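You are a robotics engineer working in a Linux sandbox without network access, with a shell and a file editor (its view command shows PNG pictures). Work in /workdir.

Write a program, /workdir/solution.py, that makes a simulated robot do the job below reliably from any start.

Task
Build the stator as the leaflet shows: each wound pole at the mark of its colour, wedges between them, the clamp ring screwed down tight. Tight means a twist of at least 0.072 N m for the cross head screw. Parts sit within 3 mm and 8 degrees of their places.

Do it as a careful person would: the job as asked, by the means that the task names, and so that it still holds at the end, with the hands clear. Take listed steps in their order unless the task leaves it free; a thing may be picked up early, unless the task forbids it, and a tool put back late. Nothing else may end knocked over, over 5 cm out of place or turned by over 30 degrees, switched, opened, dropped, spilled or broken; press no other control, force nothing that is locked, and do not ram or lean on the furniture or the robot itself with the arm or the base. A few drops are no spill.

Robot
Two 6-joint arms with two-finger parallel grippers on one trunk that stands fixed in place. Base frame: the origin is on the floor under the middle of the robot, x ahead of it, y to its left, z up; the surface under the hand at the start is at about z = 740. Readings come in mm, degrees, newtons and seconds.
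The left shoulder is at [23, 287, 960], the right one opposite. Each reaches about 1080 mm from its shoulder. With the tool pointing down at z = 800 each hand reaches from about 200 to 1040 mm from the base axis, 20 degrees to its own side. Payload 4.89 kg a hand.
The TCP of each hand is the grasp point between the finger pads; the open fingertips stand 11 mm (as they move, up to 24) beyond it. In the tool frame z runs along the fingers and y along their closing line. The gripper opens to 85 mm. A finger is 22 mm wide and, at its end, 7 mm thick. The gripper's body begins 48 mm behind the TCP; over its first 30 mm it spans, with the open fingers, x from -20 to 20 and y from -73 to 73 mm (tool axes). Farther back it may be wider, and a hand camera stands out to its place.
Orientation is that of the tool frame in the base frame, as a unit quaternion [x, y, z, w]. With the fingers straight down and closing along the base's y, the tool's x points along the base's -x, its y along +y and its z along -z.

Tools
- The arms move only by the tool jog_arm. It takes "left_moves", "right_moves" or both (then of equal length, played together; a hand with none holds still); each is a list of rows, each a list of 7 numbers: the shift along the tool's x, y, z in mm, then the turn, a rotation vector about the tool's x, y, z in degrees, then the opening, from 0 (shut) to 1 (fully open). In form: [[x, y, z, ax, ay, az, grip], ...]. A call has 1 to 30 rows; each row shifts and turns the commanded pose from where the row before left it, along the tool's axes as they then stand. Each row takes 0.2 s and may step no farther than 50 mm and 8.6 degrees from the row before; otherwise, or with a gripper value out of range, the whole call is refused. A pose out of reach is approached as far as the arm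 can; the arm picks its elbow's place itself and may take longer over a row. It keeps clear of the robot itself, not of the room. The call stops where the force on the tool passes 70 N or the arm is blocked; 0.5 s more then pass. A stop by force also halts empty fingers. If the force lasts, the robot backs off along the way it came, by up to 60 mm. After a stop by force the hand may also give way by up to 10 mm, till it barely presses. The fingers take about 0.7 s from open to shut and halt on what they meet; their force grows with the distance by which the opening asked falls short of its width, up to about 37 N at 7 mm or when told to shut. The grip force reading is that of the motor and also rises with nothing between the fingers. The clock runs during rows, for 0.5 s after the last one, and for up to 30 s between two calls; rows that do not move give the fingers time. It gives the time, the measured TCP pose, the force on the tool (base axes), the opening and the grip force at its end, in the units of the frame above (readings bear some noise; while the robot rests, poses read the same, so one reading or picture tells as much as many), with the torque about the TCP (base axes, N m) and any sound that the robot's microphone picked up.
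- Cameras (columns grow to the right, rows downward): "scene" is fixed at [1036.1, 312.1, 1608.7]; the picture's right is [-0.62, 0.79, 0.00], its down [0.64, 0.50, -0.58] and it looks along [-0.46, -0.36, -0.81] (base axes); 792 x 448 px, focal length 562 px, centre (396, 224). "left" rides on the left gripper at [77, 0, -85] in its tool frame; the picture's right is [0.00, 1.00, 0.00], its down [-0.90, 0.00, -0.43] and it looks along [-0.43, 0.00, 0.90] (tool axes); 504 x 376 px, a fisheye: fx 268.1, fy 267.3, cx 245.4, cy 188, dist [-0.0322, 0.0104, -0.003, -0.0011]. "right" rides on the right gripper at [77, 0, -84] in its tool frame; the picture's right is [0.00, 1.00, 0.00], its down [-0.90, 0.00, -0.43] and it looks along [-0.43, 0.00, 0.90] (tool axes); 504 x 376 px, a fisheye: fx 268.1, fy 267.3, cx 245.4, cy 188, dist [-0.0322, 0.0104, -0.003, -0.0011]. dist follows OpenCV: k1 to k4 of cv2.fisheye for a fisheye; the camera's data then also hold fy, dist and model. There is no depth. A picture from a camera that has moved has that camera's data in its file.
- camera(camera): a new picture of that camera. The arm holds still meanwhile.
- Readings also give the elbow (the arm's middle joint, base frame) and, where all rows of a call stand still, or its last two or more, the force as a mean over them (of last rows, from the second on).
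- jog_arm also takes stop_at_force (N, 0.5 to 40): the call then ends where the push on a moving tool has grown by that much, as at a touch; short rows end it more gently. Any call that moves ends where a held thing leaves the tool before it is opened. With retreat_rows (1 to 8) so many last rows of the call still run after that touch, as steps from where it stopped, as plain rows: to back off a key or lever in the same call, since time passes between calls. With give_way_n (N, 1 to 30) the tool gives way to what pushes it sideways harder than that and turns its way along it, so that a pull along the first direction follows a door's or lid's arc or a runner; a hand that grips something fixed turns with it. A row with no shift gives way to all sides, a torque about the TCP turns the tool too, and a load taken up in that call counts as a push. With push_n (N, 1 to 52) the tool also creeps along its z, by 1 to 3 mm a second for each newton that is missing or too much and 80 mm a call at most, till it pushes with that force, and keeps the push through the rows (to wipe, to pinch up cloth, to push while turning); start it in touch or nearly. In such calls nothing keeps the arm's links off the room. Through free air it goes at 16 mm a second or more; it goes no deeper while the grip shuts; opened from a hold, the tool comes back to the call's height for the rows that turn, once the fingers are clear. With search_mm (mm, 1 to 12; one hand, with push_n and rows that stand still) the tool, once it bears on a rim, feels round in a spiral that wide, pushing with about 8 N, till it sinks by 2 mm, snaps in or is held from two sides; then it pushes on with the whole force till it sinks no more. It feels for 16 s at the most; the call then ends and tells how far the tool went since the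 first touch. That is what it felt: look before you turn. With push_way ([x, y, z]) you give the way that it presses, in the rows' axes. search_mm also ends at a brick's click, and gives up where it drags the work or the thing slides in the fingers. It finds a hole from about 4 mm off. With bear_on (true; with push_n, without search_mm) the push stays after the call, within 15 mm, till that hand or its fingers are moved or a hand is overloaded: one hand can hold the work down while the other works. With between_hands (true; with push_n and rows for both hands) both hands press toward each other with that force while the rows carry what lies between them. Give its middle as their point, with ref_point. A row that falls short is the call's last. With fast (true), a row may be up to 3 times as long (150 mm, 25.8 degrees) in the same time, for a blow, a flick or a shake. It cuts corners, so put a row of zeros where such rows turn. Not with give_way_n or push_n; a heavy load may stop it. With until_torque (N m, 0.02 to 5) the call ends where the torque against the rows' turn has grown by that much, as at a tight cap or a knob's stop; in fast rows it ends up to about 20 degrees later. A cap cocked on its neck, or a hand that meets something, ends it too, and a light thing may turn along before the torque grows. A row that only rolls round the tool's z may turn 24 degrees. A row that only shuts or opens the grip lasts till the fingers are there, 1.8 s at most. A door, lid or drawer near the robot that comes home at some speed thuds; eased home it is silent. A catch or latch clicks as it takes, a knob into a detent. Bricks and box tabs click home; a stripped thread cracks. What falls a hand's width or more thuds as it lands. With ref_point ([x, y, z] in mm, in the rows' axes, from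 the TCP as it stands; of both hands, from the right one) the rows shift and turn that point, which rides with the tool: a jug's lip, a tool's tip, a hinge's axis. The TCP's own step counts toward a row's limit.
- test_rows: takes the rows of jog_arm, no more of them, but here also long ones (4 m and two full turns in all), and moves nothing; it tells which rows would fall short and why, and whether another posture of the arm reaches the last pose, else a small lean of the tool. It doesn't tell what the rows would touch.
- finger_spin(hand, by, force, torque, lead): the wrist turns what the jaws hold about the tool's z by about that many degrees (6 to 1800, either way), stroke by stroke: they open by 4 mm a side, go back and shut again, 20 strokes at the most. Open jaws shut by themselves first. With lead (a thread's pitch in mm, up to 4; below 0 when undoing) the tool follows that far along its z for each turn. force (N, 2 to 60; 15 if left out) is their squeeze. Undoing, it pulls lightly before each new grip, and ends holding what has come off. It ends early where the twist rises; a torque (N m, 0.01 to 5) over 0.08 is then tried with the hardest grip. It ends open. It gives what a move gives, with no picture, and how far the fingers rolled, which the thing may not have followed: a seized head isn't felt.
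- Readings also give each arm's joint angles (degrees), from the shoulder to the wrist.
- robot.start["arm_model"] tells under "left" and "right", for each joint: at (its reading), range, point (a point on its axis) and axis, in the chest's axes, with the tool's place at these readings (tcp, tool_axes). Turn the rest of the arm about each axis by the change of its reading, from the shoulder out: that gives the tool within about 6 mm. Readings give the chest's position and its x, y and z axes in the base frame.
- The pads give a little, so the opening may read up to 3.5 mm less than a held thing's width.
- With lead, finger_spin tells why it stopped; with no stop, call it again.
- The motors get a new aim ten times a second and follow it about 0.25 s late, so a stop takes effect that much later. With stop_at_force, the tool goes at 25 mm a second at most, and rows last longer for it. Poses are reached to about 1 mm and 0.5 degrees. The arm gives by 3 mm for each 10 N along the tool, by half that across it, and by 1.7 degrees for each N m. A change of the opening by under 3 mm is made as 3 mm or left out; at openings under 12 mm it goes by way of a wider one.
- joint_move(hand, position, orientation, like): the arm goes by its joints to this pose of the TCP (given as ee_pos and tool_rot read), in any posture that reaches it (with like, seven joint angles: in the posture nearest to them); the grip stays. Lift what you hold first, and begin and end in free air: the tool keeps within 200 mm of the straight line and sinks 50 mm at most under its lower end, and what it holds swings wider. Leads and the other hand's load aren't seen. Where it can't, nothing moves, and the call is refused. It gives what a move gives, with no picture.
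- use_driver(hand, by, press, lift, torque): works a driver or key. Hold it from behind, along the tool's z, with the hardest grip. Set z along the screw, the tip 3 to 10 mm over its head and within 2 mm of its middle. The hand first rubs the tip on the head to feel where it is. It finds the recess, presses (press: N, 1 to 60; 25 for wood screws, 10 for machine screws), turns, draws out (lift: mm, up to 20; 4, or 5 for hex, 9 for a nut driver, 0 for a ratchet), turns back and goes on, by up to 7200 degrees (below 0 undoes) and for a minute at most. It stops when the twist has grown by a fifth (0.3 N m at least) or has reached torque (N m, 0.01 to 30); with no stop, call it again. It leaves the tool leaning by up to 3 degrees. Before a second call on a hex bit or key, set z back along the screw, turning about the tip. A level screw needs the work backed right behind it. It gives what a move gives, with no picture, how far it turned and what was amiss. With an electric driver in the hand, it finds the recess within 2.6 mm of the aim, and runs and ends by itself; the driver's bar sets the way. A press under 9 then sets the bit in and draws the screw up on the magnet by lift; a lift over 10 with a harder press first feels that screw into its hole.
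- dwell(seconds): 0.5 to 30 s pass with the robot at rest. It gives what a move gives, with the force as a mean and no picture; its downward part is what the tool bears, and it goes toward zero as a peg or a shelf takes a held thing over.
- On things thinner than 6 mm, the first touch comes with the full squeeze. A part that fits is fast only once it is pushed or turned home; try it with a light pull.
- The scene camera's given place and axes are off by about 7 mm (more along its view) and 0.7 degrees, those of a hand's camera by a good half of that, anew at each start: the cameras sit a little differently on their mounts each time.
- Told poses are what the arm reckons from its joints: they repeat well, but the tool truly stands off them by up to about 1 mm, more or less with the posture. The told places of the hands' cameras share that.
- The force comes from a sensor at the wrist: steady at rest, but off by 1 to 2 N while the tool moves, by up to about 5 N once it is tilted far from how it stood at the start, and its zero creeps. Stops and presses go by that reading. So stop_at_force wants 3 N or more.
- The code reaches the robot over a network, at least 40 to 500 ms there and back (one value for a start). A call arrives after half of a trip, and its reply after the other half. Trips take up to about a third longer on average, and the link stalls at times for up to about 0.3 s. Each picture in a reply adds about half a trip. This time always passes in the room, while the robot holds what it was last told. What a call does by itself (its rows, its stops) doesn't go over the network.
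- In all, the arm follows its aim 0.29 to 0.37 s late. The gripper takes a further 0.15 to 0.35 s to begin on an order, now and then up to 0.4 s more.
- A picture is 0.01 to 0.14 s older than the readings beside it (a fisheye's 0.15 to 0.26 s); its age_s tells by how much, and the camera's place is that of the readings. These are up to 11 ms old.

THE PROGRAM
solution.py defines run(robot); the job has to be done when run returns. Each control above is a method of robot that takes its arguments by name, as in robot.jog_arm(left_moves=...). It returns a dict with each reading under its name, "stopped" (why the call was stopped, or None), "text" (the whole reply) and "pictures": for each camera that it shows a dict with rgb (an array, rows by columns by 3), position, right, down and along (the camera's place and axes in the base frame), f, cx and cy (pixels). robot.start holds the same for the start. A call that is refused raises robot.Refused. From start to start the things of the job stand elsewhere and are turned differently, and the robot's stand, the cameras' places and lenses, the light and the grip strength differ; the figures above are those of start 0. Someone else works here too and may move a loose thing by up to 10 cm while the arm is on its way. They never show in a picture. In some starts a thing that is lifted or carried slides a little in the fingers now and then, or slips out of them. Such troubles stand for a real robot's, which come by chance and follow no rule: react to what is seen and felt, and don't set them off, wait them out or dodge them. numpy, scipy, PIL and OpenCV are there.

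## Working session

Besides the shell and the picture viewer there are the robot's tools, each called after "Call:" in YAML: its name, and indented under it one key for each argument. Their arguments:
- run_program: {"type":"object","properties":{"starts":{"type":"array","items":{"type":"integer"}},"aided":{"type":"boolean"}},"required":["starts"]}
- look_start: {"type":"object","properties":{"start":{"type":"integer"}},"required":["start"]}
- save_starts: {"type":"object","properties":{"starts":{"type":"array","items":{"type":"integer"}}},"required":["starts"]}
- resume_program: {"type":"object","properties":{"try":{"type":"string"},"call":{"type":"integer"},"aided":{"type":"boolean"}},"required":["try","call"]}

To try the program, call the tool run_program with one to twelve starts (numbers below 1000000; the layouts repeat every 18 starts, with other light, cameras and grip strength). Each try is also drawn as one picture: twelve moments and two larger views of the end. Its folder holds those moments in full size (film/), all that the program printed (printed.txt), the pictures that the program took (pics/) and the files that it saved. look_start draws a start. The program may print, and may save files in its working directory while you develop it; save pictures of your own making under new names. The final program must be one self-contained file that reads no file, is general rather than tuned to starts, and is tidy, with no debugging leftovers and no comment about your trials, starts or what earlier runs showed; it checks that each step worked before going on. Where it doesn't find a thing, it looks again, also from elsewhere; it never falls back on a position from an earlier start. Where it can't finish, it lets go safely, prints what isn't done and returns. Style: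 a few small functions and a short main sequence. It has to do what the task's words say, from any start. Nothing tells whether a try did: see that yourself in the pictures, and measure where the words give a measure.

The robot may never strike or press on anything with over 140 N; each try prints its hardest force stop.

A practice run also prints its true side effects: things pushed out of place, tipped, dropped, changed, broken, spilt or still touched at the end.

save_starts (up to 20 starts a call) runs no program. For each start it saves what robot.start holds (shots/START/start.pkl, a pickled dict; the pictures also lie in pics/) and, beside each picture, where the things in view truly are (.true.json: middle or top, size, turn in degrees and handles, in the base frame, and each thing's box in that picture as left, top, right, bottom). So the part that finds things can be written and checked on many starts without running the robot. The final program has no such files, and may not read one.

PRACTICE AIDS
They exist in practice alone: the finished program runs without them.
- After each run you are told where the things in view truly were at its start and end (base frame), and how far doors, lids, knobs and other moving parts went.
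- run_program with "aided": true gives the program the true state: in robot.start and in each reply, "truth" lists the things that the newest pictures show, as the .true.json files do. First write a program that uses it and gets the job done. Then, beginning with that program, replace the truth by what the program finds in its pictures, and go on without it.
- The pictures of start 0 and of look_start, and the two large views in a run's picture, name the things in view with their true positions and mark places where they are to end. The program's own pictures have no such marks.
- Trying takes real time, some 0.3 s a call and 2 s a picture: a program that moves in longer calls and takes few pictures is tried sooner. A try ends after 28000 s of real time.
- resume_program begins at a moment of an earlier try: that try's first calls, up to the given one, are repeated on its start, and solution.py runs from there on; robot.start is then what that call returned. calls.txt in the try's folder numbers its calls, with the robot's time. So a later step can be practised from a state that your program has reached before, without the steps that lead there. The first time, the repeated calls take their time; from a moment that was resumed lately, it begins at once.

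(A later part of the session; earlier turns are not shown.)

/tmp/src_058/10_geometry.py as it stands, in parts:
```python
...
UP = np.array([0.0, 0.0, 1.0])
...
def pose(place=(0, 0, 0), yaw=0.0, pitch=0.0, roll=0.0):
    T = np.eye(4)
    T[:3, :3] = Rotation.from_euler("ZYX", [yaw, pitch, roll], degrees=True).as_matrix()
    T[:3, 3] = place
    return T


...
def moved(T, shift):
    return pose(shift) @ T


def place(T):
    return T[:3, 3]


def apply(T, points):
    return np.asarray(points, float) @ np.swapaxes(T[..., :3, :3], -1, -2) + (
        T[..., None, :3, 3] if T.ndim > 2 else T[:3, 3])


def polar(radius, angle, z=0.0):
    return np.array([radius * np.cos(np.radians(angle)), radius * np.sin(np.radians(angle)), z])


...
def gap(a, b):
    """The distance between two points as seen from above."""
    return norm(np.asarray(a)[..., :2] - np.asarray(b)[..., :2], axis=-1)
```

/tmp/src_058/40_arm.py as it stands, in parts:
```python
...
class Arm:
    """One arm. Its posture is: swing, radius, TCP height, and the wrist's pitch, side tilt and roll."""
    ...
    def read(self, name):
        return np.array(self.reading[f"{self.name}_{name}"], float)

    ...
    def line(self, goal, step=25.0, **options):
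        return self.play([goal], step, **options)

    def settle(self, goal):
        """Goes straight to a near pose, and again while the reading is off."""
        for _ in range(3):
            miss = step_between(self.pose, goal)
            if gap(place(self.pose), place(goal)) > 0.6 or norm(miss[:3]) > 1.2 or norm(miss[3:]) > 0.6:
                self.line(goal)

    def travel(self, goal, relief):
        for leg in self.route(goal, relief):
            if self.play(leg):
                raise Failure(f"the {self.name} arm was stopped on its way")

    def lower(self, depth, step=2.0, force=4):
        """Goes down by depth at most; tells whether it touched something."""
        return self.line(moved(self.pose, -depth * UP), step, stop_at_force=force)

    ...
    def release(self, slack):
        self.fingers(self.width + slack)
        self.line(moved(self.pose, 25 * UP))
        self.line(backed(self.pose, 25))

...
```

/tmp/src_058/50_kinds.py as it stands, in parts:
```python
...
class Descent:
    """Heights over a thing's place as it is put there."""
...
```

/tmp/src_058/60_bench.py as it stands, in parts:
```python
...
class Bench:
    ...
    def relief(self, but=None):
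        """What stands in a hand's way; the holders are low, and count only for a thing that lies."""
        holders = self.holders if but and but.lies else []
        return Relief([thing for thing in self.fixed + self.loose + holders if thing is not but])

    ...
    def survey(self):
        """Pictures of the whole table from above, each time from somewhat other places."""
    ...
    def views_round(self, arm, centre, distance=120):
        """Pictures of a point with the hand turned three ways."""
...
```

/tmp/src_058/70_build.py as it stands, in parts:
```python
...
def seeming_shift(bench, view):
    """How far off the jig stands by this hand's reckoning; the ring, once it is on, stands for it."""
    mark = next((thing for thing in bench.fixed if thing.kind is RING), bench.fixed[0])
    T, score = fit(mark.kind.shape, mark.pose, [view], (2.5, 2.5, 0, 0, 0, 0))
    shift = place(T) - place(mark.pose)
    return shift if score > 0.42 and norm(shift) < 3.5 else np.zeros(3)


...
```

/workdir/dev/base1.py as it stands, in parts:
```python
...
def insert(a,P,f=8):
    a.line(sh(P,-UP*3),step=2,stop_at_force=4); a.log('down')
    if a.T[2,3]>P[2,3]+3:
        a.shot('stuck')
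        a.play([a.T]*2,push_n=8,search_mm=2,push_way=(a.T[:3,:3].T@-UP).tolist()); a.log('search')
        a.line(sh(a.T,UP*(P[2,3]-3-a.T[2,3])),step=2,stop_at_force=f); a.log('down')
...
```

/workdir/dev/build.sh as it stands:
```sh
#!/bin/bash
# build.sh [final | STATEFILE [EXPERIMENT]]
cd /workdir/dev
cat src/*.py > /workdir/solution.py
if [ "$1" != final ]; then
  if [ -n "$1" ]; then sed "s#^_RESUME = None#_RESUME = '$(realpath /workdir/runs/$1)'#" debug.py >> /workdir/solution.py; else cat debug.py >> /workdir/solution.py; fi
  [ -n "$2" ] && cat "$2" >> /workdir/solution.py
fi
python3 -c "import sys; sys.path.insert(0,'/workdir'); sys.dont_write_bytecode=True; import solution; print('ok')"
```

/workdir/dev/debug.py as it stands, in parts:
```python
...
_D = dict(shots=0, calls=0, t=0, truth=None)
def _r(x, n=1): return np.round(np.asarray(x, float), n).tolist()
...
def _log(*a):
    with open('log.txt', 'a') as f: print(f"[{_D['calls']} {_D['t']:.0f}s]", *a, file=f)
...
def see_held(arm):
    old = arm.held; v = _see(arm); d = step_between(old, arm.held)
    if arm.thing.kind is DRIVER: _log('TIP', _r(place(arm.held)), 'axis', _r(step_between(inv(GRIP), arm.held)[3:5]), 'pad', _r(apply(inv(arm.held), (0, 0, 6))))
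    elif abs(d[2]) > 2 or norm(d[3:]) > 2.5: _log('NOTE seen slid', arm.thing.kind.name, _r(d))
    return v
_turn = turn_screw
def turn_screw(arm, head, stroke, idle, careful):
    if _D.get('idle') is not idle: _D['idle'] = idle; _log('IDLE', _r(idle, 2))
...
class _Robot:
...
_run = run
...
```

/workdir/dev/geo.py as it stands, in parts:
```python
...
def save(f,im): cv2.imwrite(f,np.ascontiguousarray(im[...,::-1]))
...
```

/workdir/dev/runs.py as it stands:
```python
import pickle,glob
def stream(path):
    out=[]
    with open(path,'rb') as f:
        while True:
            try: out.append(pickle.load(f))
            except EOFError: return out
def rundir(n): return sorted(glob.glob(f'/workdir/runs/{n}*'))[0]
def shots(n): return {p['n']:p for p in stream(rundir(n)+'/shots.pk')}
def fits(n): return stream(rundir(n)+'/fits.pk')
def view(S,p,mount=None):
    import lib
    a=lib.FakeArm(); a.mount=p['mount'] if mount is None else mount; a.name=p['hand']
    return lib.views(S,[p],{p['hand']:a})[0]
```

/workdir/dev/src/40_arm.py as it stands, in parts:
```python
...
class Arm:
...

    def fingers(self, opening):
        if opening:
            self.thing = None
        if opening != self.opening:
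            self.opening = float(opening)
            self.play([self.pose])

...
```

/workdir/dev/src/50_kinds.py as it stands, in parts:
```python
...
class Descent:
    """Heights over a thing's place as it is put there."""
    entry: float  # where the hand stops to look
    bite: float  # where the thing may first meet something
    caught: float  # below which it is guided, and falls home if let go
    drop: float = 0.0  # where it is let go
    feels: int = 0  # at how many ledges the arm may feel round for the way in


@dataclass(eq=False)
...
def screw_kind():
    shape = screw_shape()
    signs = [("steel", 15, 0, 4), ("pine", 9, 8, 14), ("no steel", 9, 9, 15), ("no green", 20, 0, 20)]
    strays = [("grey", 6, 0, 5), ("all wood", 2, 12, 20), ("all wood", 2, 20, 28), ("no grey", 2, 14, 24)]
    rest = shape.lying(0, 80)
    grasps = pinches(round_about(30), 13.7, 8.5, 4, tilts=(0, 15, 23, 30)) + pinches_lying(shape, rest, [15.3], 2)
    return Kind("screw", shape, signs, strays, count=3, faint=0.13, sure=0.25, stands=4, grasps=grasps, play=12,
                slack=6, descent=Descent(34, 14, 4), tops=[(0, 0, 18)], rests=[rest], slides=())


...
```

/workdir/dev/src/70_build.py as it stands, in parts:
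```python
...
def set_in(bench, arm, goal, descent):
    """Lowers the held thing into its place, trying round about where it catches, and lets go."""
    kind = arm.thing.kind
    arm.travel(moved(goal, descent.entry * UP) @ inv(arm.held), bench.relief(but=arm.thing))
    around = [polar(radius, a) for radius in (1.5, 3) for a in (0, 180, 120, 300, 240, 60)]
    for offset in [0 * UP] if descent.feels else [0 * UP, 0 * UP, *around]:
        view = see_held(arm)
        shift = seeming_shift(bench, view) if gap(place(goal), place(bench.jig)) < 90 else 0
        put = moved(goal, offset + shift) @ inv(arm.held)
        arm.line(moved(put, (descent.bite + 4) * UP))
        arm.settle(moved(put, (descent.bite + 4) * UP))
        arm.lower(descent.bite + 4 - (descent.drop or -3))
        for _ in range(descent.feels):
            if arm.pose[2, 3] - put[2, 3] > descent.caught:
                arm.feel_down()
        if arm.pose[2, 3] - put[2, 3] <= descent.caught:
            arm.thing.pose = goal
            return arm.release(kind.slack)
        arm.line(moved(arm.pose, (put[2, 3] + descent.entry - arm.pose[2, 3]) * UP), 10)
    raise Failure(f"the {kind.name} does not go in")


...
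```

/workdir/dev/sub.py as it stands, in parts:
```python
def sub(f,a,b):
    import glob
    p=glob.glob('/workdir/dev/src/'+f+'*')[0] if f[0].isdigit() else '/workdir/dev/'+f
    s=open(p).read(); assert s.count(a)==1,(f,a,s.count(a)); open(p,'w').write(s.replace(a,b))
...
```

```bash
cd /workdir; grep -E '\] X' runs/059_start10015/log.txt | sed 's/\.0\([],]\)/\1/g' | cut -c1-190
```

```text
[419 722s] X offset [3, 0, 0] before ([663, -191, 812], [802, 821], 1, 148.0) ([0.4, 0.1, 1], [0.01, 0.04, 0.03], [663, -191, 841], 8.7)
[420 724s] X   down 9.1 ([663, -191, 803], [794, 812], 1, 148.0) ([0.8, 0.2, 1.3], [0.01, 0.13, 0.03], [663.1, -191, 832.3], 8.7)
[421 726s] X   pull False ([663, -191, 809], [800, 818], 1, 148.0) ([0.5, 0.3, -0.3], [-0.04, 0.06, 0.01], [663.1, -191, 838.6], 8.7)
[425 730s] X offset [0, 3, 0] before ([659, -187, 812], [803, 821], 0, 148.0) ([0.6, -0.1, 1], [0.02, 0.08, 0], [659.2, -187.5, 841.2], 8.7)
[426 732s] X   down 9.0 ([659, -188, 803], [794, 812], 0, 148.0) ([0.8, 0.4, 1], [-0.03, 0.09, 0.03], [659.3, -187.8, 832.2], 8.7)
[427 734s] X   pull False ([659, -188, 809], [800, 818], 0, 148.0) ([0.3, 0.2, 0.2], [0, 0.04, 0.02], [658.9, -187.5, 838.3], 8.7)
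[430 736s] X offset [-3, 0, 0] before ([656, -190, 811], [802, 820], 1, 148.0) ([0.4, 0.6, 0.5], [-0.07, 0.07, 0.02], [655.9, -189.7, 840.5], 8.7)
[431 738s] X   down 9.0 ([656, -190, 803], [794, 812], 1, 148.0) ([0.4, 0.1, 1.3], [0.03, 0.05, 0.03], [656.2, -190, 832.2], 8.7)
[432 740s] X   pull False ([656, -190, 809], [800, 818], 1, 148.0) ([0.5, 0.1, 0.5], [0, 0.1, 0.01], [655.8, -189.9, 838.4], 8.7)
[435 742s] X offset [-0, -3, 0] before ([659, -193, 812], [803, 821], 0, 148.0) ([0.2, 0.2, 0.7], [-0.01, 0.05, 0.02], [658.8, -193.5, 840.9], 8.7)
[436 744s] X   down 9.2 ([659, -193, 803], [794, 812], 0, 148.0) ([0.5, 0.2, 1.5], [0, 0.08, 0.02], [658.4, -193.5, 832.4], 8.7)
[437 746s] X   pull False ([659, -193, 809], [800, 818], 0, 148.0) ([0.3, 0.5, 0.5], [-0.05, 0.03, 0.01], [659, -192.9, 838.5], 8.7)
[440 748s] X offset [2, 0, 0] before ([662, -191, 812], [803, 821], 1, 148.0) ([0.5, 0.2, 0.6], [0, 0.07, 0.05], [661.6, -191.5, 841.5], 8.7)
[441 750s] X   down 9.0 ([662, -191, 803], [794, 812], 1, 148.0) ([0.8, 0.2, 1.2], [0.01, 0.09, 0.03], [662, -191.6, 832.2], 8.7)
[442 752s] X   pull False ([662, -191, 809], [800, 818], 1, 148.0) ([0.4, 0.5, 0], [-0.05, 0.06, 0.02], [661.6, -191.6, 838.7], 8.7)
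[445 754s] X offset [0, 2, 0] before ([659, -188, 811], [802, 820], 1, 148.0) ([0.4, -0.1, 0.5], [0.04, 0.05, 0.02], [658.6, -188.2, 840.6], 8.7)
[446 756s] X   down 9.1 ([659, -188, 803], [794, 812], 1, 148.0) ([0.5, 0.1, 1.6], [0.02, 0.06, 0.04], [658.7, -188.2, 832.3], 8.7)
[447 759s] X   pull False ([659, -188, 809], [800, 818], 1, 148.0) ([0.5, -0.2, 0.8], [0.04, 0.07, 0], [658.5, -188.3, 838.4], 8.7)
[450 761s] X offset [-2, 0, 0] before ([657, -189, 811], [802, 820], 0, 148.0) ([0.8, 0.1, 0.7], [0.03, 0.12, 0.03], [656.4, -189.1, 840.6], 8.7)
[451 763s] X   down 9.2 ([657, -189, 803], [794, 812], 0, 148.0) ([0.5, 0.2, 1.2], [-0.01, 0.05, 0.03], [656.6, -189, 832.4], 8.7)
[452 765s] X   pull False ([657, -189, 809], [800, 818], 0, 148.0) ([0.6, 0.1, 0.7], [0.01, 0.08, 0.02], [656.7, -189.1, 838.3], 8.7)
[456 768s] X offset [-0, -2, 0] before ([659, -192, 811], [802, 820], 0, 148.0) ([0.4, 0.4, 1], [-0.03, 0.06, 0.03], [659, -191.7, 840.7], 8.7)
[457 771s] X   down 0.3 ([660, -191, 794], [785, 803], 0, 147.0) ([1.7, 2.9, 1], [0.06, -0.02, 0.02], [660, -190.8, 823.5], 8.7)
[458 772s] X     wiggle (2, 0, 0) ([660, -191, 794], [785, 803], 0, 147.0) ([-2.9, 4.8, 1.6], [0.08, 0.09, 0.03], [660.2, -190.7, 823.5], 8.7)
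[459 772s] X     wiggle (-2, 0, 0) ([660, -191, 794], [785, 803], 0, 147.0) ([1.6, 3.1, 1], [0.05, 0.05, 0.02], [660, -190.7, 823.5], 8.7)
[460 773s] X     wiggle (0, 2, 0) ([660, -191, 794], [785, 803], 0, 147.0) ([3, -0.4, 0.5], [-0.03, -0.07, 0.01], [660, -190.7, 823.5], 8.7)
[461 775s] X     wiggle (0, -2, 0) ([660, -191, 794], [785, 803], 0, 147.0) ([2, 3.1, 1.1], [0.02, 0.04, 0], [660, -190.9, 823.4], 8.7)
[462 776s] X     wiggle (0, 0, 0) ([660, -191, 794], [785, 803], 0, 147.0) ([2, 3, 1.1], [0.05, 0.07, 0.01], [660, -190.9, 823.4], 8.7)
[463 776s] X     wiggle (0, 0, 2) ([660, -191, 796], [787, 805], 0, 146.0) ([1.5, 2.4, 0.3], [0.07, 0.01, -0.01], [659.8, -191.2, 825], 8.7)
[464 778s] X   pull False ([659, -192, 802], [793, 811], 1, 145.0) ([0.6, 0.4, 1.1], [-0.04, 0.07, 0.01], [659.4, -192.3, 831.4], 8.7)
[468 782s] X offset [0.7, 0.7, 0] before ([660, -190, 812], [803, 821], 1, 145.0) ([0.2, 0.4, 1], [-0.03, 0.02, 0.01], [659.8, -190.6, 841.6], 8.7)
[469 784s] X   down 0.1 ([660, -191, 794], [785, 803], 0, 146.0) ([0.8, 0, 0.9], [-0.03, 0.1, 0.01], [660.2, -191, 823.3], 8.7)
[470 785s] X     wiggle (2, 0, 0) ([660, -191, 794], [785, 803], 0, 146.0) ([-3.1, -2, 1.8], [-0.02, 0.15, 0.03], [660.3, -190.9, 823.3], 8.7)
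[471 786s] X     wiggle (-2, 0, 0) ([660, -191, 794], [785, 803], 0, 146.0) ([2.8, -0.8, 1], [-0.04, 0.06, 0.01], [660.2, -190.9, 823.3], 8.7)
[472 787s] X     wiggle (0, 2, 0) ([660, -191, 794], [785, 803], 0, 146.0) ([1.1, -6.1, 1], [-0.12, 0.07, 0.02], [660.2, -190.8, 823.3], 8.7)
[473 788s] X     wiggle (0, -2, 0) ([660, -191, 794], [785, 803], 0, 146.0) ([4.3, -1.2, 0.8], [-0.07, 0.05, 0.02], [660, -190.9, 823.3], 8.7)
[474 789s] X     wiggle (0, 0, 0) ([660, -191, 794], [785, 803], 0, 146.0) ([1, 0, 0.9], [-0.05, 0.04, 0.04], [660.2, -191, 823.2], 8.7)
[475 790s] X     wiggle (0, 0, 2) ([660, -191, 796], [787, 805], 0, 146.0) ([0.7, 0, 0.6], [0.01, 0.09, 0.01], [660.1, -190.9, 825.9], 8.7)
[476 792s] X   pull False ([660, -191, 802], [793, 811], 0, 146.0) ([0.2, 0, 0.4], [0.02, 0.04, 0.01], [660.1, -191.2, 831.8], 8.7)
[479 794s] X offset [-0.7, -0.7, 0] before ([658, -190, 811], [802, 820], 0, 147.0) ([0.6, 0.4, 0.9], [-0.05, 0.09, 0.03], [658.2, -190.6, 840.7], 8.7)
[480 797s] X   down 0.4 ([660, -191, 794], [785, 803], 0, 147.0) ([4, -0.3, 1.2], [-0.02, 0.01, 0.02], [659.7, -190.5, 823.6], 8.7)
[481 798s] X     wiggle (2, 0, 0) ([660, -191, 794], [785, 803], 0, 147.0) ([-1.8, 1.4, 1.5], [-0.02, 0.13, 0.01], [659.8, -190.5, 823.6], 8.7)
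[482 799s] X     wiggle (-2, 0, 0) ([660, -191, 794], [785, 803], 0, 146.0) ([4.9, 2.8, 0.3], [0.06, -0.02, 0.03], [659.6, -190.5, 823.6], 8.7)
[483 800s] X     wiggle (0, 2, 0) ([660, -191, 794], [785, 803], 0, 147.0) ([5.2, -3.1, 0], [-0.07, -0.08, 0.03], [659.5, -190.2, 823.6], 8.7)
[484 801s] X     wiggle (0, -2, 0) ([660, -191, 794], [785, 803], 0, 147.0) ([4.7, 1.8, 0.3], [0.03, -0.01, 0.04], [659.7, -190.5, 823.6], 8.7)
[485 802s] X     wiggle (0, 0, 0) ([660, -191, 794], [785, 803], 0, 147.0) ([4.7, 2.2, 0], [0.01, 0, 0.02], [659.7, -190.5, 823.6], 8.7)
[486 803s] X     wiggle (0, 0, 2) ([659, -191, 796], [787, 805], 0, 147.0) ([2, 1.2, 1.1], [0.05, 0.03, 0.02], [658.8, -191.1, 825.9], 8.7)
[487 805s] X   pull False ([659, -192, 803], [793, 812], 0, 147.0) ([0.2, 0.5, 0.4], [-0.05, 0.01, 0], [658.1, -191.3, 832.3], 8.7)
[490 807s] X offset [0, 0, 0] before ([659, -190, 811], [802, 820], 0, 147.0) ([0.5, -0.1, 0.9], [0.04, 0.07, 0.01], [658.7, -190, 841.1], 8.7)
[491 810s] X   down 0.6 ([660, -191, 794], [785, 803], 0, 147.0) ([0.6, 0.2, 0.8], [0, 0.06, 0.03], [659.6, -190.5, 823.8], 8.7)
[492 811s] X     wiggle (2, 0, 0) ([660, -191, 794], [785, 803], 0, 147.0) ([-2.4, 1.2, 1.1], [-0.03, 0.09, 0.01], [659.7, -190.4, 823.8], 8.7)
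[493 812s] X     wiggle (-2, 0, 0) ([660, -191, 794], [785, 803], 0, 147.0) ([0.1, 0.2, 0.5], [0.01, 0.08, 0.03], [659.6, -190.4, 823.8], 8.7)
[494 813s] X     wiggle (0, 2, 0) ([660, -191, 794], [785, 803], 0, 147.0) ([1.9, -3.1, 0.5], [-0.05, 0.02, 0.03], [659.6, -190.3, 823.8], 8.7)
[495 814s] X     wiggle (0, -2, 0) ([660, -191, 794], [785, 803], 0, 147.0) ([0.4, -0.1, 1.1], [-0.04, 0.03, 0.02], [659.6, -190.4, 823.8], 8.7)
[496 815s] X     wiggle (0, 0, 0) ([660, -191, 794], [785, 803], 0, 147.0) ([1.7, 3, 0.5], [0.02, 0.03, 0.03], [659.6, -190.5, 823.8], 8.7)
[497 816s] X     wiggle (0, 0, 2) ([660, -192, 796], [787, 805], 0, 147.0) ([0.5, 0.7, 1.2], [0.02, 0.04, 0.02], [659.3, -191.3, 826], 8.7)
[498 818s] X   pull False ([660, -192, 802], [793, 811], 0, 147.0) ([0.6, 0.5, 0.6], [-0.05, 0.09, 0.03], [659.2, -191.3, 832.4], 8.7)
```

```bash
cd /workdir; python3 - <<'E'
import sys; sys.path.insert(0,'/workdir/dev')
import runs, numpy as np
from PIL import Image, ImageDraw
ims=[]
for run,ns in (('058_start10020',None),('058_start10015',None)):
    S=runs.shots(run)
    for p in S:
        if 'see_held' in p['tag'] and 7<p['width']<10:
            im=Image.fromarray(p['rgb']).crop((245-35,150,245+35,220)).resize((300,300),Image.BICUBIC)
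            ImageDraw.Draw(im).text((3,3),f"{run[-5:]} {p['n']} w{p['width']}",fill='yellow'); ims.append(im)
cols=4; W=Image.new('RGB',(300*cols,300*((len(ims)+cols-1)//cols)))
for n,i in enumerate(ims): W.paste(i,((n%cols)*300,(n//cols)*300))
W.save('/tmp/m.png')
E
```

```text
Traceback (most recent call last):
  File "<stdin>", line 8, in <module>
TypeError: 'int' object is not subscriptable
```

View /tmp/m.png

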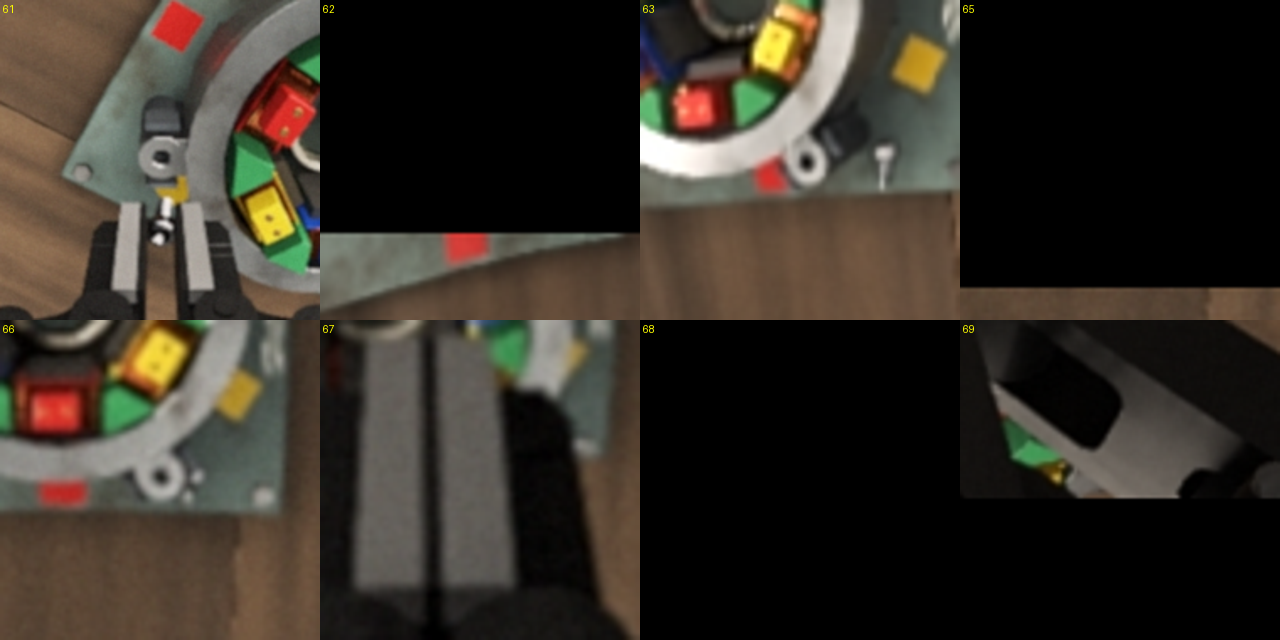

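```bash
cd /workdir; python3 - <<'E'
import sys; sys.path.insert(0,'/workdir/dev')
import runs, numpy as np
from PIL import Image, ImageDraw
ims=[]
for run,ns in (('058_start10020',None),('058_start10015',None)):
    S=runs.shots(run)
    for p in S.values():
        if 'see_held' in p['tag'] and 7<p['width']<10:
            im=Image.fromarray(p['rgb']).crop((245-40,140,245+40,220)).resize((300,300),Image.BICUBIC)
            ImageDraw.Draw(im).text((3,3),f"{run[-5:]} {p['n']} w{p['width']}",fill='yellow'); ims.append(im)
    del S
cols=4; W=Image.new('RGB',(300*cols,300*((len(ims)+cols-1)//cols)))
for n,i in enumerate(ims): W.paste(i,((n%cols)*300,(n//cols)*300))
W.save('/tmp/m.png')
E
```

```text
(no output)
```

View /tmp/m.png

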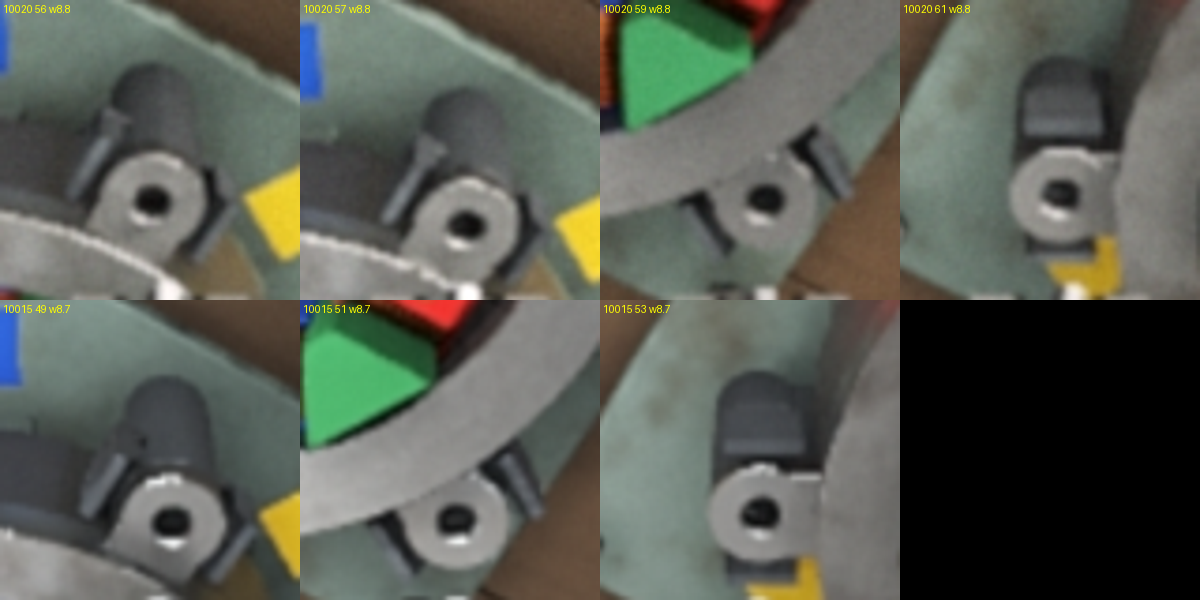

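```bash
cd /workdir; python3 - <<'E'
import sys; sys.path.insert(0,'/workdir/dev')
import runs, numpy as np
from PIL import Image, ImageDraw
ims=[]
for run,ns in (('058_start10020',None),('058_start10015',None)):
    S=runs.shots(run)
    for p in S.values():
        if 'see_held' in p['tag'] and 7<p['width']<10:
            im=Image.fromarray(p['rgb']).crop((245-30,200,245+30,260)).resize((240,240),Image.BICUBIC)
            ImageDraw.Draw(im).text((3,3),f"{run[-5:]} {p['n']} w{p['width']}",fill='yellow'); ims.append(im)
    del S
cols=4; W=Image.new('RGB',(240*cols,240*((len(ims)+cols-1)//cols)))
for n,i in enumerate(ims): W.paste(i,((n%cols)*240,(n//cols)*240))
W.save('/tmp/m.png')
E
awk -F'[][ ]' '$2>=450 && $2<=455' runs/058_start10020/log.txt | cut -c1-200 | grep -v PLAN; grep -E 'approach screw' runs/058_start10020/log.txt | cut -c1-220 | head -3
```

```text
[450 806s]   mv press_home/jog r 2  [593.7, -76.9, 857.3] F [0.1, -0.2, -0.3] Mz 0.01 w 0.0  
[450 806s] SEAT screw ([-0.3, -0.4, 0.0], 0, [785.0, 803.0])
[450 806s] STATE screw
[451 808s]   mv fingers/jog r 1  [593.8, -76.9, 857.4] F [0.1, -0.4, -0.5] Mz 0.01 w 20.6  
[452 810s]   mv travel/jog r 6  [433.8, 77.1, 857.4] F [0.6, 0.3, 0.4] Mz 0.01 w 20.6  
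[453 810s]   mv travel/jog r 1  [433.0, 76.8, 832.8] F [0.0, 0.0, -0.1] Mz 0.01 w 20.6  
[454 810s] FIT bring/approach screw pic [60] 0.15->0.32 d [1.8, -1.3, 0.0, 0.0, 0.0, 0.0] at [434.9, 75.6, 744.0] 0 
[455 812s]   mv take/jog r 2  [434.4, 75.3, 806.5] F [0.4, -0.2, 0.3] Mz 0.02 w 20.6  
[410 748s] FIT bring/approach screw pic [55] 0.32->0.33 d [-0.3, -0.1, 0.0, 0.0, 0.0, 0.0] at [470.2, 75.3, 744.0] 0 | true cross hea d[-0.2, -0.3, -0.1] yaw -180.0 tilt 0 z [744.0, 762.0]
[434 782s] FIT bring/approach screw pic [58] 0.18->0.29 d [0.6, -1.7, 0.0, 0.0, 0.0, 0.0] at [506.8, 74.9, 744.0] 0 | true cross hea d[-0.8, 0.1, -0.1] yaw -180.0 tilt 0 z [744.0, 762.0]
[454 810s] FIT bring/approach screw pic [60] 0.15->0.32 d [1.8, -1.3, 0.0, 0.0, 0.0, 0.0] at [434.9, 75.6, 744.0] 0 
```

View /tmp/m.png

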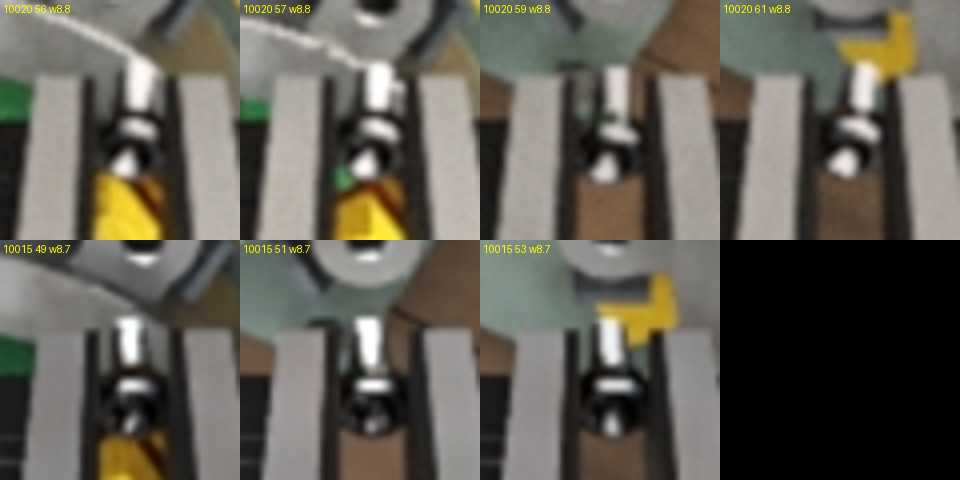

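```bash
cd /workdir; sed -n 1,45p dev/src/20*; cat dev/src/30*; cat /tmp/w/h.py
```

```text
# ------------------------------------------------------------------ shapes

WALNUT = np.array([100, 79, 63])  # the table's colour

# Each colour's bounds. Brightness and chroma count against the table's; richness is the chroma against that around.
LIT = (0.18, 99)
COLOURS = {"red": dict(hue=(-10, 14), saturation=(0.48, 9), brightness=LIT),
           "yellow": dict(hue=(39, 65), saturation=(0.45, 9), brightness=LIT),
           "blue": dict(hue=(204, 248), saturation=(0.33, 9), brightness=LIT),
           "green": dict(hue=(105, 165), saturation=(0.3, 9), brightness=LIT),
           "wood": dict(hue=(13, 39), saturation=(0.23, 0.72), brightness=LIT),
           "pine": dict(hue=(20, 58), saturation=(0.25, 0.8), brightness=(1.25, 99), chroma=(1.35, 99)),
           "grey": dict(saturation=(-9, 0.23), brightness=LIT),
           "steel": dict(richness=(-9, 0.62)),
           "dark": dict(saturation=(-9, 0.42), brightness=(-9, 0.75))}
BLUR = dict(hue=6, saturation=0.1, brightness=0.35, chroma=0.6, richness=0.3)  # of those bounds


def circle(radius, centre=(0, 0), sides=24):
    return np.array([polar(radius, a)[:2] + centre[:2] for a in np.arange(sides) * 360 / sides])


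def rectangle(x0, x1, half):
    return np.array([(x0, -half), (x1, -half), (x1, half), (x0, half)], float)


def turned(outline, angle):
    return np.asarray(outline, float) @ pose(yaw=angle)[:2, :2].T


def along(a, b, spacing):
    n = max(1, round(norm(b - a) / spacing))
    return a + np.outer((np.arange(n) + 0.5) / n, b - a)


class Shape:
    """How a thing looks: points on its edges, coloured spots, and boxes that hide them."""

    def __init__(self, spacing):
        self.spacing = spacing
        self.edges = np.zeros((0, 13))  # point, direction, the two faces' normals, smooth
        self.spots = np.zeros((0, 7))  # point, normal, colour
        self.boxes = np.zeros((0, 2, 3))


# ------------------------------------------------------------------ seeing

FULL = 255  # stands for 1 in the maps made from a picture


def finger_length(width):
    """How far the fingertips stand beyond the TCP at this opening."""
    return np.sqrt(57.5 ** 2 - (37 - (85.4 - width) / 2) ** 2) - 33


def hand_boxes(width):
    """The fingers and the gripper's body as boxes in the tool frame."""
    end, half = finger_length(width), width / 2
    finger = [[(-11, half, end - 37), (11, half + 8, end)], [(-11, half, end - 37), (11, half + 13, end - 20)],
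              [(-14, half, -36), (14, half + 22, -14)], [(-18, half, -50), (18, half + 38, -26)]]
    mirrored = [[(a[0], -b[1], a[2]), (b[0], -a[1], b[2])] for a, b in finger]
    return np.array(finger + mirrored + [[(-20, -73, -100), (20, 73, -44)]])


def hidden(points, eye, boxes):
    """Whether a box lies between each point and the eye."""
    ends = (boxes[:, :, None] - points) / (eye - points + 1e-9)
    enter, leave = ends.min(1).max(-1), ends.max(1).min(-1)
    return ((enter < leave) & (leave > 0) & (enter < 1)).any(0)


def edge_field(rgb):
    """Edge directions as doubled angles, their strength scaled by the contrast around."""
    image = cv2.resize(rgb, None, fx=2, fy=2, interpolation=cv2.INTER_CUBIC).astype(np.float32)
    image = cv2.GaussianBlur(image * (100 / np.median(image[:400])), (0, 0), 1.0)
    gx, gy = cv2.Sobel(image, -1, 1, 0), cv2.Sobel(image, -1, 0, 1)
    xx, xy, yy = (gx * gx).sum(2), (gx * gy).sum(2), (gy * gy).sum(2)
    strength = np.sqrt(xx + yy) + 1e-3
    scale = strength * (1.5 * cv2.GaussianBlur(strength, (0, 0), 3) + 30)
    return np.round(np.dstack([(yy - xx) / scale, -2 * xy / scale]) * FULL).astype(np.int16)


def colour_maps(rgb):
    """How well each pixel suits each of the colours."""
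    image = cv2.GaussianBlur(rgb.astype(np.float32), (0, 0), 0.6)
    hue, saturation, value = cv2.split(cv2.cvtColor(image + 1, cv2.COLOR_RGB2HSV))
    chroma, brown = saturation * value, (abs(hue - 25) < 12) & (saturation > 0.25) & (value > 20)
    table = (np.median(value[brown]), np.median(chroma[brown])) if brown.sum() > 500 else (80, 30)
    around = cv2.morphologyEx(chroma, cv2.MORPH_CLOSE, np.ones((21, 21)))
    traits = dict(hue=(hue + 60) % 360 - 60, saturation=saturation, brightness=value / table[0],
                  chroma=chroma / table[1], richness=chroma / (around + 1))
    margins = (np.min([np.minimum(traits[trait] - low, high - traits[trait]) / BLUR[trait]
                       for trait, (low, high) in bounds.items()], 0) for bounds in COLOURS.values())
    return [(np.clip(0.5 + margin, 0, 1) * FULL).astype(np.uint8) for margin in margins]


def sample(image, pixels):
    return cv2.remap(image, pixels.astype(np.float32), None, cv2.INTER_LINEAR) / np.float32(FULL)


class View:
    """A picture from a hand's camera."""

    def __init__(self, picture, arm):
        self.arm, self.tool, self.boxes = arm, arm.pose, hand_boxes(arm.width)
        self.told = pose(picture["position"])
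        axes = np.array([picture["right"], picture["down"], picture["along"]]).T
        self.told[:3, :3] = Rotation.from_matrix(axes).as_matrix()
        self.focal = np.array([picture["f"], picture["fy"]], np.float32)
        self.centre = np.array([picture["cx"], picture["cy"]], np.float32)
        self.bend = np.array([*picture["dist"][::-1], 1], np.float32)
        self.size = np.array(picture["rgb"].shape[1::-1])
        self.rgb, self.field = picture["rgb"], edge_field(picture["rgb"])

    @cached_property
    def colours(self):
        return colour_maps(self.rgb * self.arm.gains)

    @property
    def camera(self):
        return self.told @ self.arm.mount

    def pixels(self, points, T=np.eye(4)):
        q = apply(inv(self.camera) @ T, points).astype(np.float32 if T.ndim > 2 else float)
        off = np.hypot(q[..., 0], q[..., 1]) + 1e-6
        angle = np.arctan2(off, q[..., 2])
        return q[..., :2] * (angle * np.polyval(self.bend, angle ** 2) / off)[..., None] * self.focal + self.centre

    def shows(self, points):
        """Whether the points lie in the picture and clear of the fingers."""
        pixels, to_tool = self.pixels(points), inv(self.tool)
        inside = ((pixels > 3) & (pixels < self.size - 4)).all(-1) & (norm(pixels - self.centre, axis=-1) < 255)
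        return inside & ~hidden(apply(to_tool, points), apply(to_tool, place(self.camera)), self.boxes)

    def scorer(self, shape, T):
        """A function that rates poses near T by the edges and the colours that show here."""
        eye, edges, spots = apply(inv(T), place(self.camera)), shape.edges, shape.spots
        front = [((eye - edges[:, :3]) * edges[:, k:k + 3]).sum(1) > 0 for k in (6, 9)]
        edges = edges[np.where(edges[:, 12], front[0] ^ front[1], front[0] | front[1])]
        spots = spots[(unit(eye - spots[:, :3]) * spots[:, 3:6]).sum(1) > 0.2]
        edges, spots = (rows[~hidden(rows[:, :3], eye, shape.boxes) & self.shows(apply(T, rows[:, :3]))]
                        for rows in (edges, spots))
        run = (self.pixels(edges[:, :3] + edges[:, 3:6], T) - self.pixels(edges[:, :3], T)) @ [1, 1j]
        weight = run ** 2 / (abs(run) + 1e-6)

        def rate(poses):
            sums = np.zeros((len(poses), 4)) + [0, abs(run).sum(), 0, len(spots)]
            if len(edges):
                field = sample(self.field, 2 * self.pixels(edges[:, :3], poses) + 0.5)
                sums[:, 0] = field[..., 0] @ weight.real + field[..., 1] @ weight.imag
            for colour in set(spots[:, 6]):
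                pixels = self.pixels(spots[spots[:, 6] == colour, :3], poses)
                sums[:, 2] += sample(self.colours[int(colour)], pixels).sum(1)
            return sums
        return rate


def white_balance(views):
    """Gains that give the table's top, which fills most of the ground before the robot, its own colour."""
    points = np.array(list(product(range(650, 950, 10), range(-250, 250, 10), [TABLE])))
    colours = []
    for view in views:
        columns, rows = view.pixels(points[view.shows(points)]).astype(int).T
        colours.append(view.rgb[rows, columns])
    gains = WALNUT / np.median(np.vstack(colours), 0)
    return gains / gains.mean()


def rating(scorers, poses):
    edge, length, colour, count = sum(rate(poses) for rate in scorers).T
    return 0.7 * edge / (length + 20) + 0.3 * colour / (count + 1)


def best_of(results):
    """Of pairs of something and its rating, the best."""
    return max(results, key=lambda result: result[1], default=(None, 0))


def nudged(T, steps, pivot=None):
    """T shifted along and turned about a pivot's axes; by default the base's axes at T's place."""
    pivot = pose(place(T)) if pivot is None else pivot
    return pivot @ nudges(steps) @ inv(pivot) @ T


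def fit(shape, T, views, spans, pivot=None, grain=1.0):
    """The pose within spans (shifts and turns) of T that suits the views best, and its rating.

    What shows is judged anew only in a search of wide turns, so that no pose gains by leaving the picture.
    """
    def scorers_at(step):
        return narrow or [view.scorer(shape, nudged(T, step, pivot)) for view in views]

    narrow = [view.scorer(shape, T) for view in views if max(spans[3:]) <= 10]
    pivot = pose(shape.middle(T)) if pivot is None else pivot
    points = apply(inv(pivot) @ T, shape.edges[:, :3])
    pixel = grain * min(norm(place(view.camera) - apply(pivot, points.mean(0))) / view.focal[0] for view in views)
    levers = np.radians([np.percentile(norm(np.delete(points, k, 1), axis=1), 80) for k in range(3)])
    step = np.r_[[2 * pixel] * 3, np.minimum(3 * pixel / levers, 15)] * (np.array(spans) > 0)
    grids = [np.arange(-(span // size), span // size + 1) * size if span else [0] for span, size in zip(spans, step)]
    shifts = np.array(list(product(*grids[:3], [0], [0], [0])))
    starts = []
    for turn in product([0], [0], [0], *grids[3:]):
        scores = rating(scorers_at(turn), nudged(T, shifts + turn, pivot))
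        starts.append((scores.max(), shifts[scores.argmax()] + turn))
    around = np.array(list(product(*[(0, -size, size) if size else [0] for size in step])))
    results = []
    for _, best in sorted(starts, key=lambda start: -start[0])[:4]:
        scorers = scorers_at(best)
        for scale in (0.5, 0.5, 0.25, 0.25, 0.12, 0.12, 0.06):
            scores = rating(scorers, nudged(T, best + around * scale, pivot))
            best = best + around[scores.argmax()] * scale
        results.append((nudged(T, best, pivot), scores.max()))
    return best_of(results)


class Chart:
    """The colours that views show over the table, layer by layer, as seen from above."""
    CELL = 4.0

    def __init__(self, views):
        self.views, self.layers = views, {}
        self.grid = np.dstack(np.meshgrid(np.arange(250, 1150, self.CELL), np.arange(-600, 600, self.CELL)))

    def layer(self, height):
        if height not in self.layers:
            points = np.dstack([self.grid, np.full(self.grid.shape[:2], TABLE + height)])
            total, weights = 0, 1e-3
            for view in self.views:
                weight = view.shows(points.reshape(-1, 3)).reshape(points.shape[:2])
                weight = weight * (400 / norm(points - place(view.camera), axis=-1)) ** 2
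                pixels = view.pixels(points)
                total += np.array([sample(colour, pixels) for colour in view.colours]) * weight
                weights += weight
            self.layers[height] = dict(zip(COLOURS, np.float32(total / weights)))
        return self.layers[height]

    def share(self, colour, height, inner, outer):
        """The share of a colour in a ring round each cell; after "no" or "all", how well that word holds."""
        span = np.arange(-(outer // self.CELL), outer // self.CELL + 1) * self.CELL
        radius = np.hypot(*np.meshgrid(span, span))
        ring = ((radius >= inner) & (radius <= outer)).astype(float)
        share = cv2.filter2D(self.layer(height)[colour.split()[-1]], -1, ring / ring.sum())
        return np.clip({"no": 1 - 3 * share, "all": 3 * share - 1.35}.get(colour.split()[0], share), 0, 1)

    def bareness(self, room):
        """A function that tells the least share of bare table within some room round any of its points."""
        share = self.share("wood", 0, 0, room) * FULL
        return lambda points: sample(share, (np.atleast_2d(points)[None, :, :2] - self.grid[0, 0]) / self.CELL).min()

    def peaks(self, signs, count, apart, within=True):
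        """The places where all the signs of a thing come together best, and how well."""
        votes, found = np.prod([self.share(*sign) for sign in signs], 0) * within, []
        votes /= votes.max() + 1e-9
        while len(found) < count and votes.max() > 0.08:
            point = np.r_[self.grid.reshape(-1, 2)[votes.argmax()], TABLE]
            found.append((point, votes.max()))
            votes[gap(self.grid, point) < apart] = 0
        return found
import sys,glob,pickle,time; sys.path.insert(0,'/workdir/dev')
from lib import *
S=load(); from sol_lib import *
import runs
def state(run,call=None):
    fs=sorted(glob.glob(runs.rundir(run)+'/state*.pkl'),key=lambda f:int(f.split('state')[-1][:-4]))
    if call is not None: fs=[f for f in fs if int(f.split('state')[-1][:-4])<=call] or fs[:1]
    return pickle.load(open(fs[-1],'rb'))
def bench_of(run,call=None):
    st=state(run,call); K={k.name:k for k in (*PARTS,JIG,DRIVER,LEAFLET,STAND,FENCE)}
    b=Bench(FakeRobot()); b.jig=st['jig']; b.fixed,b.loose=([Thing(K[n],T) for n,T in st[k]] for k in ('fixed','loose'))
    b.chart=Chart([]); b.chart.layers=st['layers']; b.driver=[t for t in b.fixed if t.kind is DRIVER][0]; b.stand=[t for t in b.fixed if t.kind is STAND][0]
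    for a,(m,o),g in zip(b.arms,st['arms'],st['gains']): a.mount,a.gains=m,g
    b.holders=[Thing(HOLDERS[WEDGE if w else SCREW],T) for w,T in st.get('holders',[])]
    return b
def getviews(run,b,ns,cache={}):
    if run not in cache: cache.clear(); cache[run]=runs.shots(run)
    return bviews(S,b,[cache[run][n] for n in ns])
def boxmid(shape,T): return apply(T,(shape.points.min(0)+shape.points.max(0))/2)
def tiltof(T): return round(float(np.degrees(np.arccos(np.clip(T[2,2],-1,1)))),1)
def headof(T): return round(float(np.degrees(np.arctan2(T[1,2],T[0,2]))),1)
```

```bash
cd /workdir/dev; cat sub.py; python3 - <<'E'
from sub import *
sub('40', '''    def fingers(self, opening):''', '''    def is_pinned(self):
        """Rocks the hand round about; tells whether what it holds keeps it on the spot."""
        spots = []
        for step in np.diff([0 * UP, *(polar(2.4, a) for a in (0, 120, 240)), 0 * UP], axis=0):
            self.line(moved(self.pose, step))
            spots.append(self.pose[:2, 3])
        return np.ptp(spots, axis=0).max() < 1.3

    def fingers(self, opening):''')
sub('50', '''    feels: int = 0  # at how many ledges the arm may feel round for the way in
''', '''    feels: int = 0  # at how many ledges the arm may feel round for the way in
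    pins: bool = False  # whether its place holds it fast sideways
''')
sub('50', 'descent=Descent(34, 14, 4), tops', 'descent=Descent(34, 14, 4, pins=True), tops')
sub('70', '''        if arm.pose[2, 3] - put[2, 3] <= descent.caught:
            arm.thing.pose = goal
''', '''        if arm.pose[2, 3] - put[2, 3] <= descent.caught and (not descent.pins or arm.is_pinned()):
            arm.thing.pose = goal
''')
sub('debug.py', '''_turn = turn_screw
''', '''_pinned = Arm.is_pinned
def _pinned2(arm):
    spots = []; line = arm.line
    def _line(*a, **k): r = line(*a, **k); spots.append(place(arm.pose)); return r
    arm.line = _line
    try: r = _pinned(arm)
    finally: del arm.line
    _log('PIN', r, _r(np.ptp(spots, axis=0)), _r(arm.pose[2, 3])); return r
Arm.is_pinned = _pinned2
_turn = turn_screw
''')
E
cat > /tmp/w/exp9.py <<'E'

def _scr(arm):
    c = place(arm.pose @ arm.held)
    t = min([t for t in _D['truth'] or [] if t['name'] == 'cross head screw'], key=lambda t: norm(t['centre'] - c), default=None)
    return t and (t['centre'], t['foot_top_z'], t['tilt'], t['yaw'])
def _F(arm): return _r(arm.read('contact_force')), _r(place(arm.pose)), arm.width
def set_in(bench, arm, goal, descent):
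    arm.travel(moved(goal, descent.entry * UP) @ inv(arm.held), bench.relief(but=arm.thing))
    for offset, depth in [(0 * UP, 14), (0 * UP, 15.5), (polar(1, 0), 21), (polar(1.5, 300), 21), (polar(1.5, 180), 21), (polar(1.5, 60), 21), (polar(1.3, 130), 21), (polar(2, 320), 21)]:
        view = see_held(arm)
        shift = seeming_shift(bench, view)
        put = moved(goal, offset + shift) @ inv(arm.held)
        arm.line(moved(put, (descent.bite + 4) * UP))
        arm.settle(moved(put, (descent.bite + 4) * UP))
        _log('X offset', _r(offset), 'before', _scr(arm), _F(arm))
        arm.lower(depth)
        dz = arm.pose[2, 3] - put[2, 3]
        _log('X   down', _r(dz), _scr(arm), _F(arm))
        if dz < 5:
            arm.is_pinned(); _log('X   after', _scr(arm), _F(arm))
        arm.line(moved(arm.pose, (put[2, 3] + descent.entry - arm.pose[2, 3]) * UP), 10)
    # drop it onto the plate, and look round
    arm.line(moved(arm.pose, (18, -8, -20))); arm.release(6); _log('X dropped', _D['truth'] and [t['centre'] for t in _D['truth'] if t['name'] == 'cross head screw'])
    for a in (45, 135, 225, 315):
        spot = apply(bench.jig, polar(85, a, 8))
        bench.views_round(min(bench.arms, key=lambda arm: gap(arm.base, spot)), spot, 110)
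    bench.survey()
    raise SystemExit
def run(robot):
    try: _run(_Robot(robot))
    except SystemExit: pass
E
cd /workdir; dev/build.sh 058_start10015/state404.pkl /tmp/w/exp9.py
```

```text
def sub(f,a,b):
    import glob
    p=glob.glob('/workdir/dev/src/'+f+'*')[0] if f[0].isdigit() else '/workdir/dev/'+f
    s=open(p).read(); assert s.count(a)==1,(f,a,s.count(a)); open(p,'w').write(s.replace(a,b))
def between(f,a,b,new):
    """replace from the start of a up to (not including) b; b None = to the end"""
    import glob
    p=glob.glob('/workdir/dev/src/'+f+'*')[0] if f[0].isdigit() else '/workdir/dev/'+f
    s=open(p).read(); assert s.count(a)==1,(f,a,s.count(a)); i=s.index(a); j=len(s) if b is None else s.index(b,i+1)
    open(p,'w').write(s[:i]+new+s[j:])
ok
```

Call:
resume_program:
  try: "058_start10015"
  call: 404
  aided: true

```text
start 10015: the program ran to its end; ended at 1490 s after 469 calls; force stops 0; side effects: none; picture: runs/060_start10015/film.png
truly, at the start (base frame, mm): insulating disc middle [698.0, 54.0, 749.0], turned -167.0 degrees; red wound pole middle [815.0, -69.0, 768.0], turned -75.0 degrees; yellow wound pole middle [885.0, -75.0, 768.0], turned -20.0 degrees; blue wound pole middle [991.0, -68.0, 768.0], turned -65.0 degrees; red wound pole middle [816.0, 12.0, 768.0], turned -84.0 degrees; yellow wound pole middle [875.0, 52.0, 768.0], turned -62.0 degrees; blue wound pole middle [992.0, -9.0, 768.0], turned -28.0 degrees; slot wedge middle [500.0, 6.0, 771.0], turned -90.0 degrees; slot wedge middle [450.0, 6.0, 771.0], turned -90.0 degrees; slot wedge middle [400.0, 6.0, 771.0], turned -90.0 degrees; slot wedge middle [500.0, -44.0, 771.0], turned -90.0 degrees; slot wedge middle [450.0, -44.0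, 771.0], turned -90.0 degrees; slot wedge middle [400.0, -44.0, 771.0], turned -90.0 degrees; clamp ring middle [428.0, -199.0, 745.0], turned -111.0 degrees; cross head screw middle [506.0, 75.0, 753.0], turned -180.0 degrees; cross head screw middle [470.0, 75.0, 753.0], turned -180.0 degrees
truly, at the end (base frame, mm): insulating disc middle [660.0, -115.0, 757.0], turned -166.0 degrees; red wound pole middle [618.0, -115.0, 778.0], turned -180.0 degrees; yellow wound pole middle [682.0, -78.0, 778.0], turned 60.0 degrees; blue wound pole middle [639.0, -78.0, 778.0], turned 120.0 degrees; red wound pole middle [702.0, -115.0, 778.0], turned 0.0 degrees; yellow wound pole middle [639.0, -152.0, 778.0], turned -120.0 degrees; blue wound pole middle [681.0, -151.0, 778.0], turned -60.0 degrees; slot wedge middle [661.0, -159.0, 777.0], turned -90.0 degrees; slot wedge middle [622.0, -93.0, 777.0], turned 150.0 degrees; slot wedge middle [660.0, -71.0, 777.0], turned 90.0 degrees; slot wedge middle [698.0, -136.0, 777.0], turned -31.0 degrees; slot wedge middle [622.0, -137.0, 777.0], turned -150.0 degrees; slot wedge middle [699.0, -93.0, 777.0], turned 30.0 degrees; clamp ring middle [667.0, -110.0, 793.0], turned -60.0 degrees
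```

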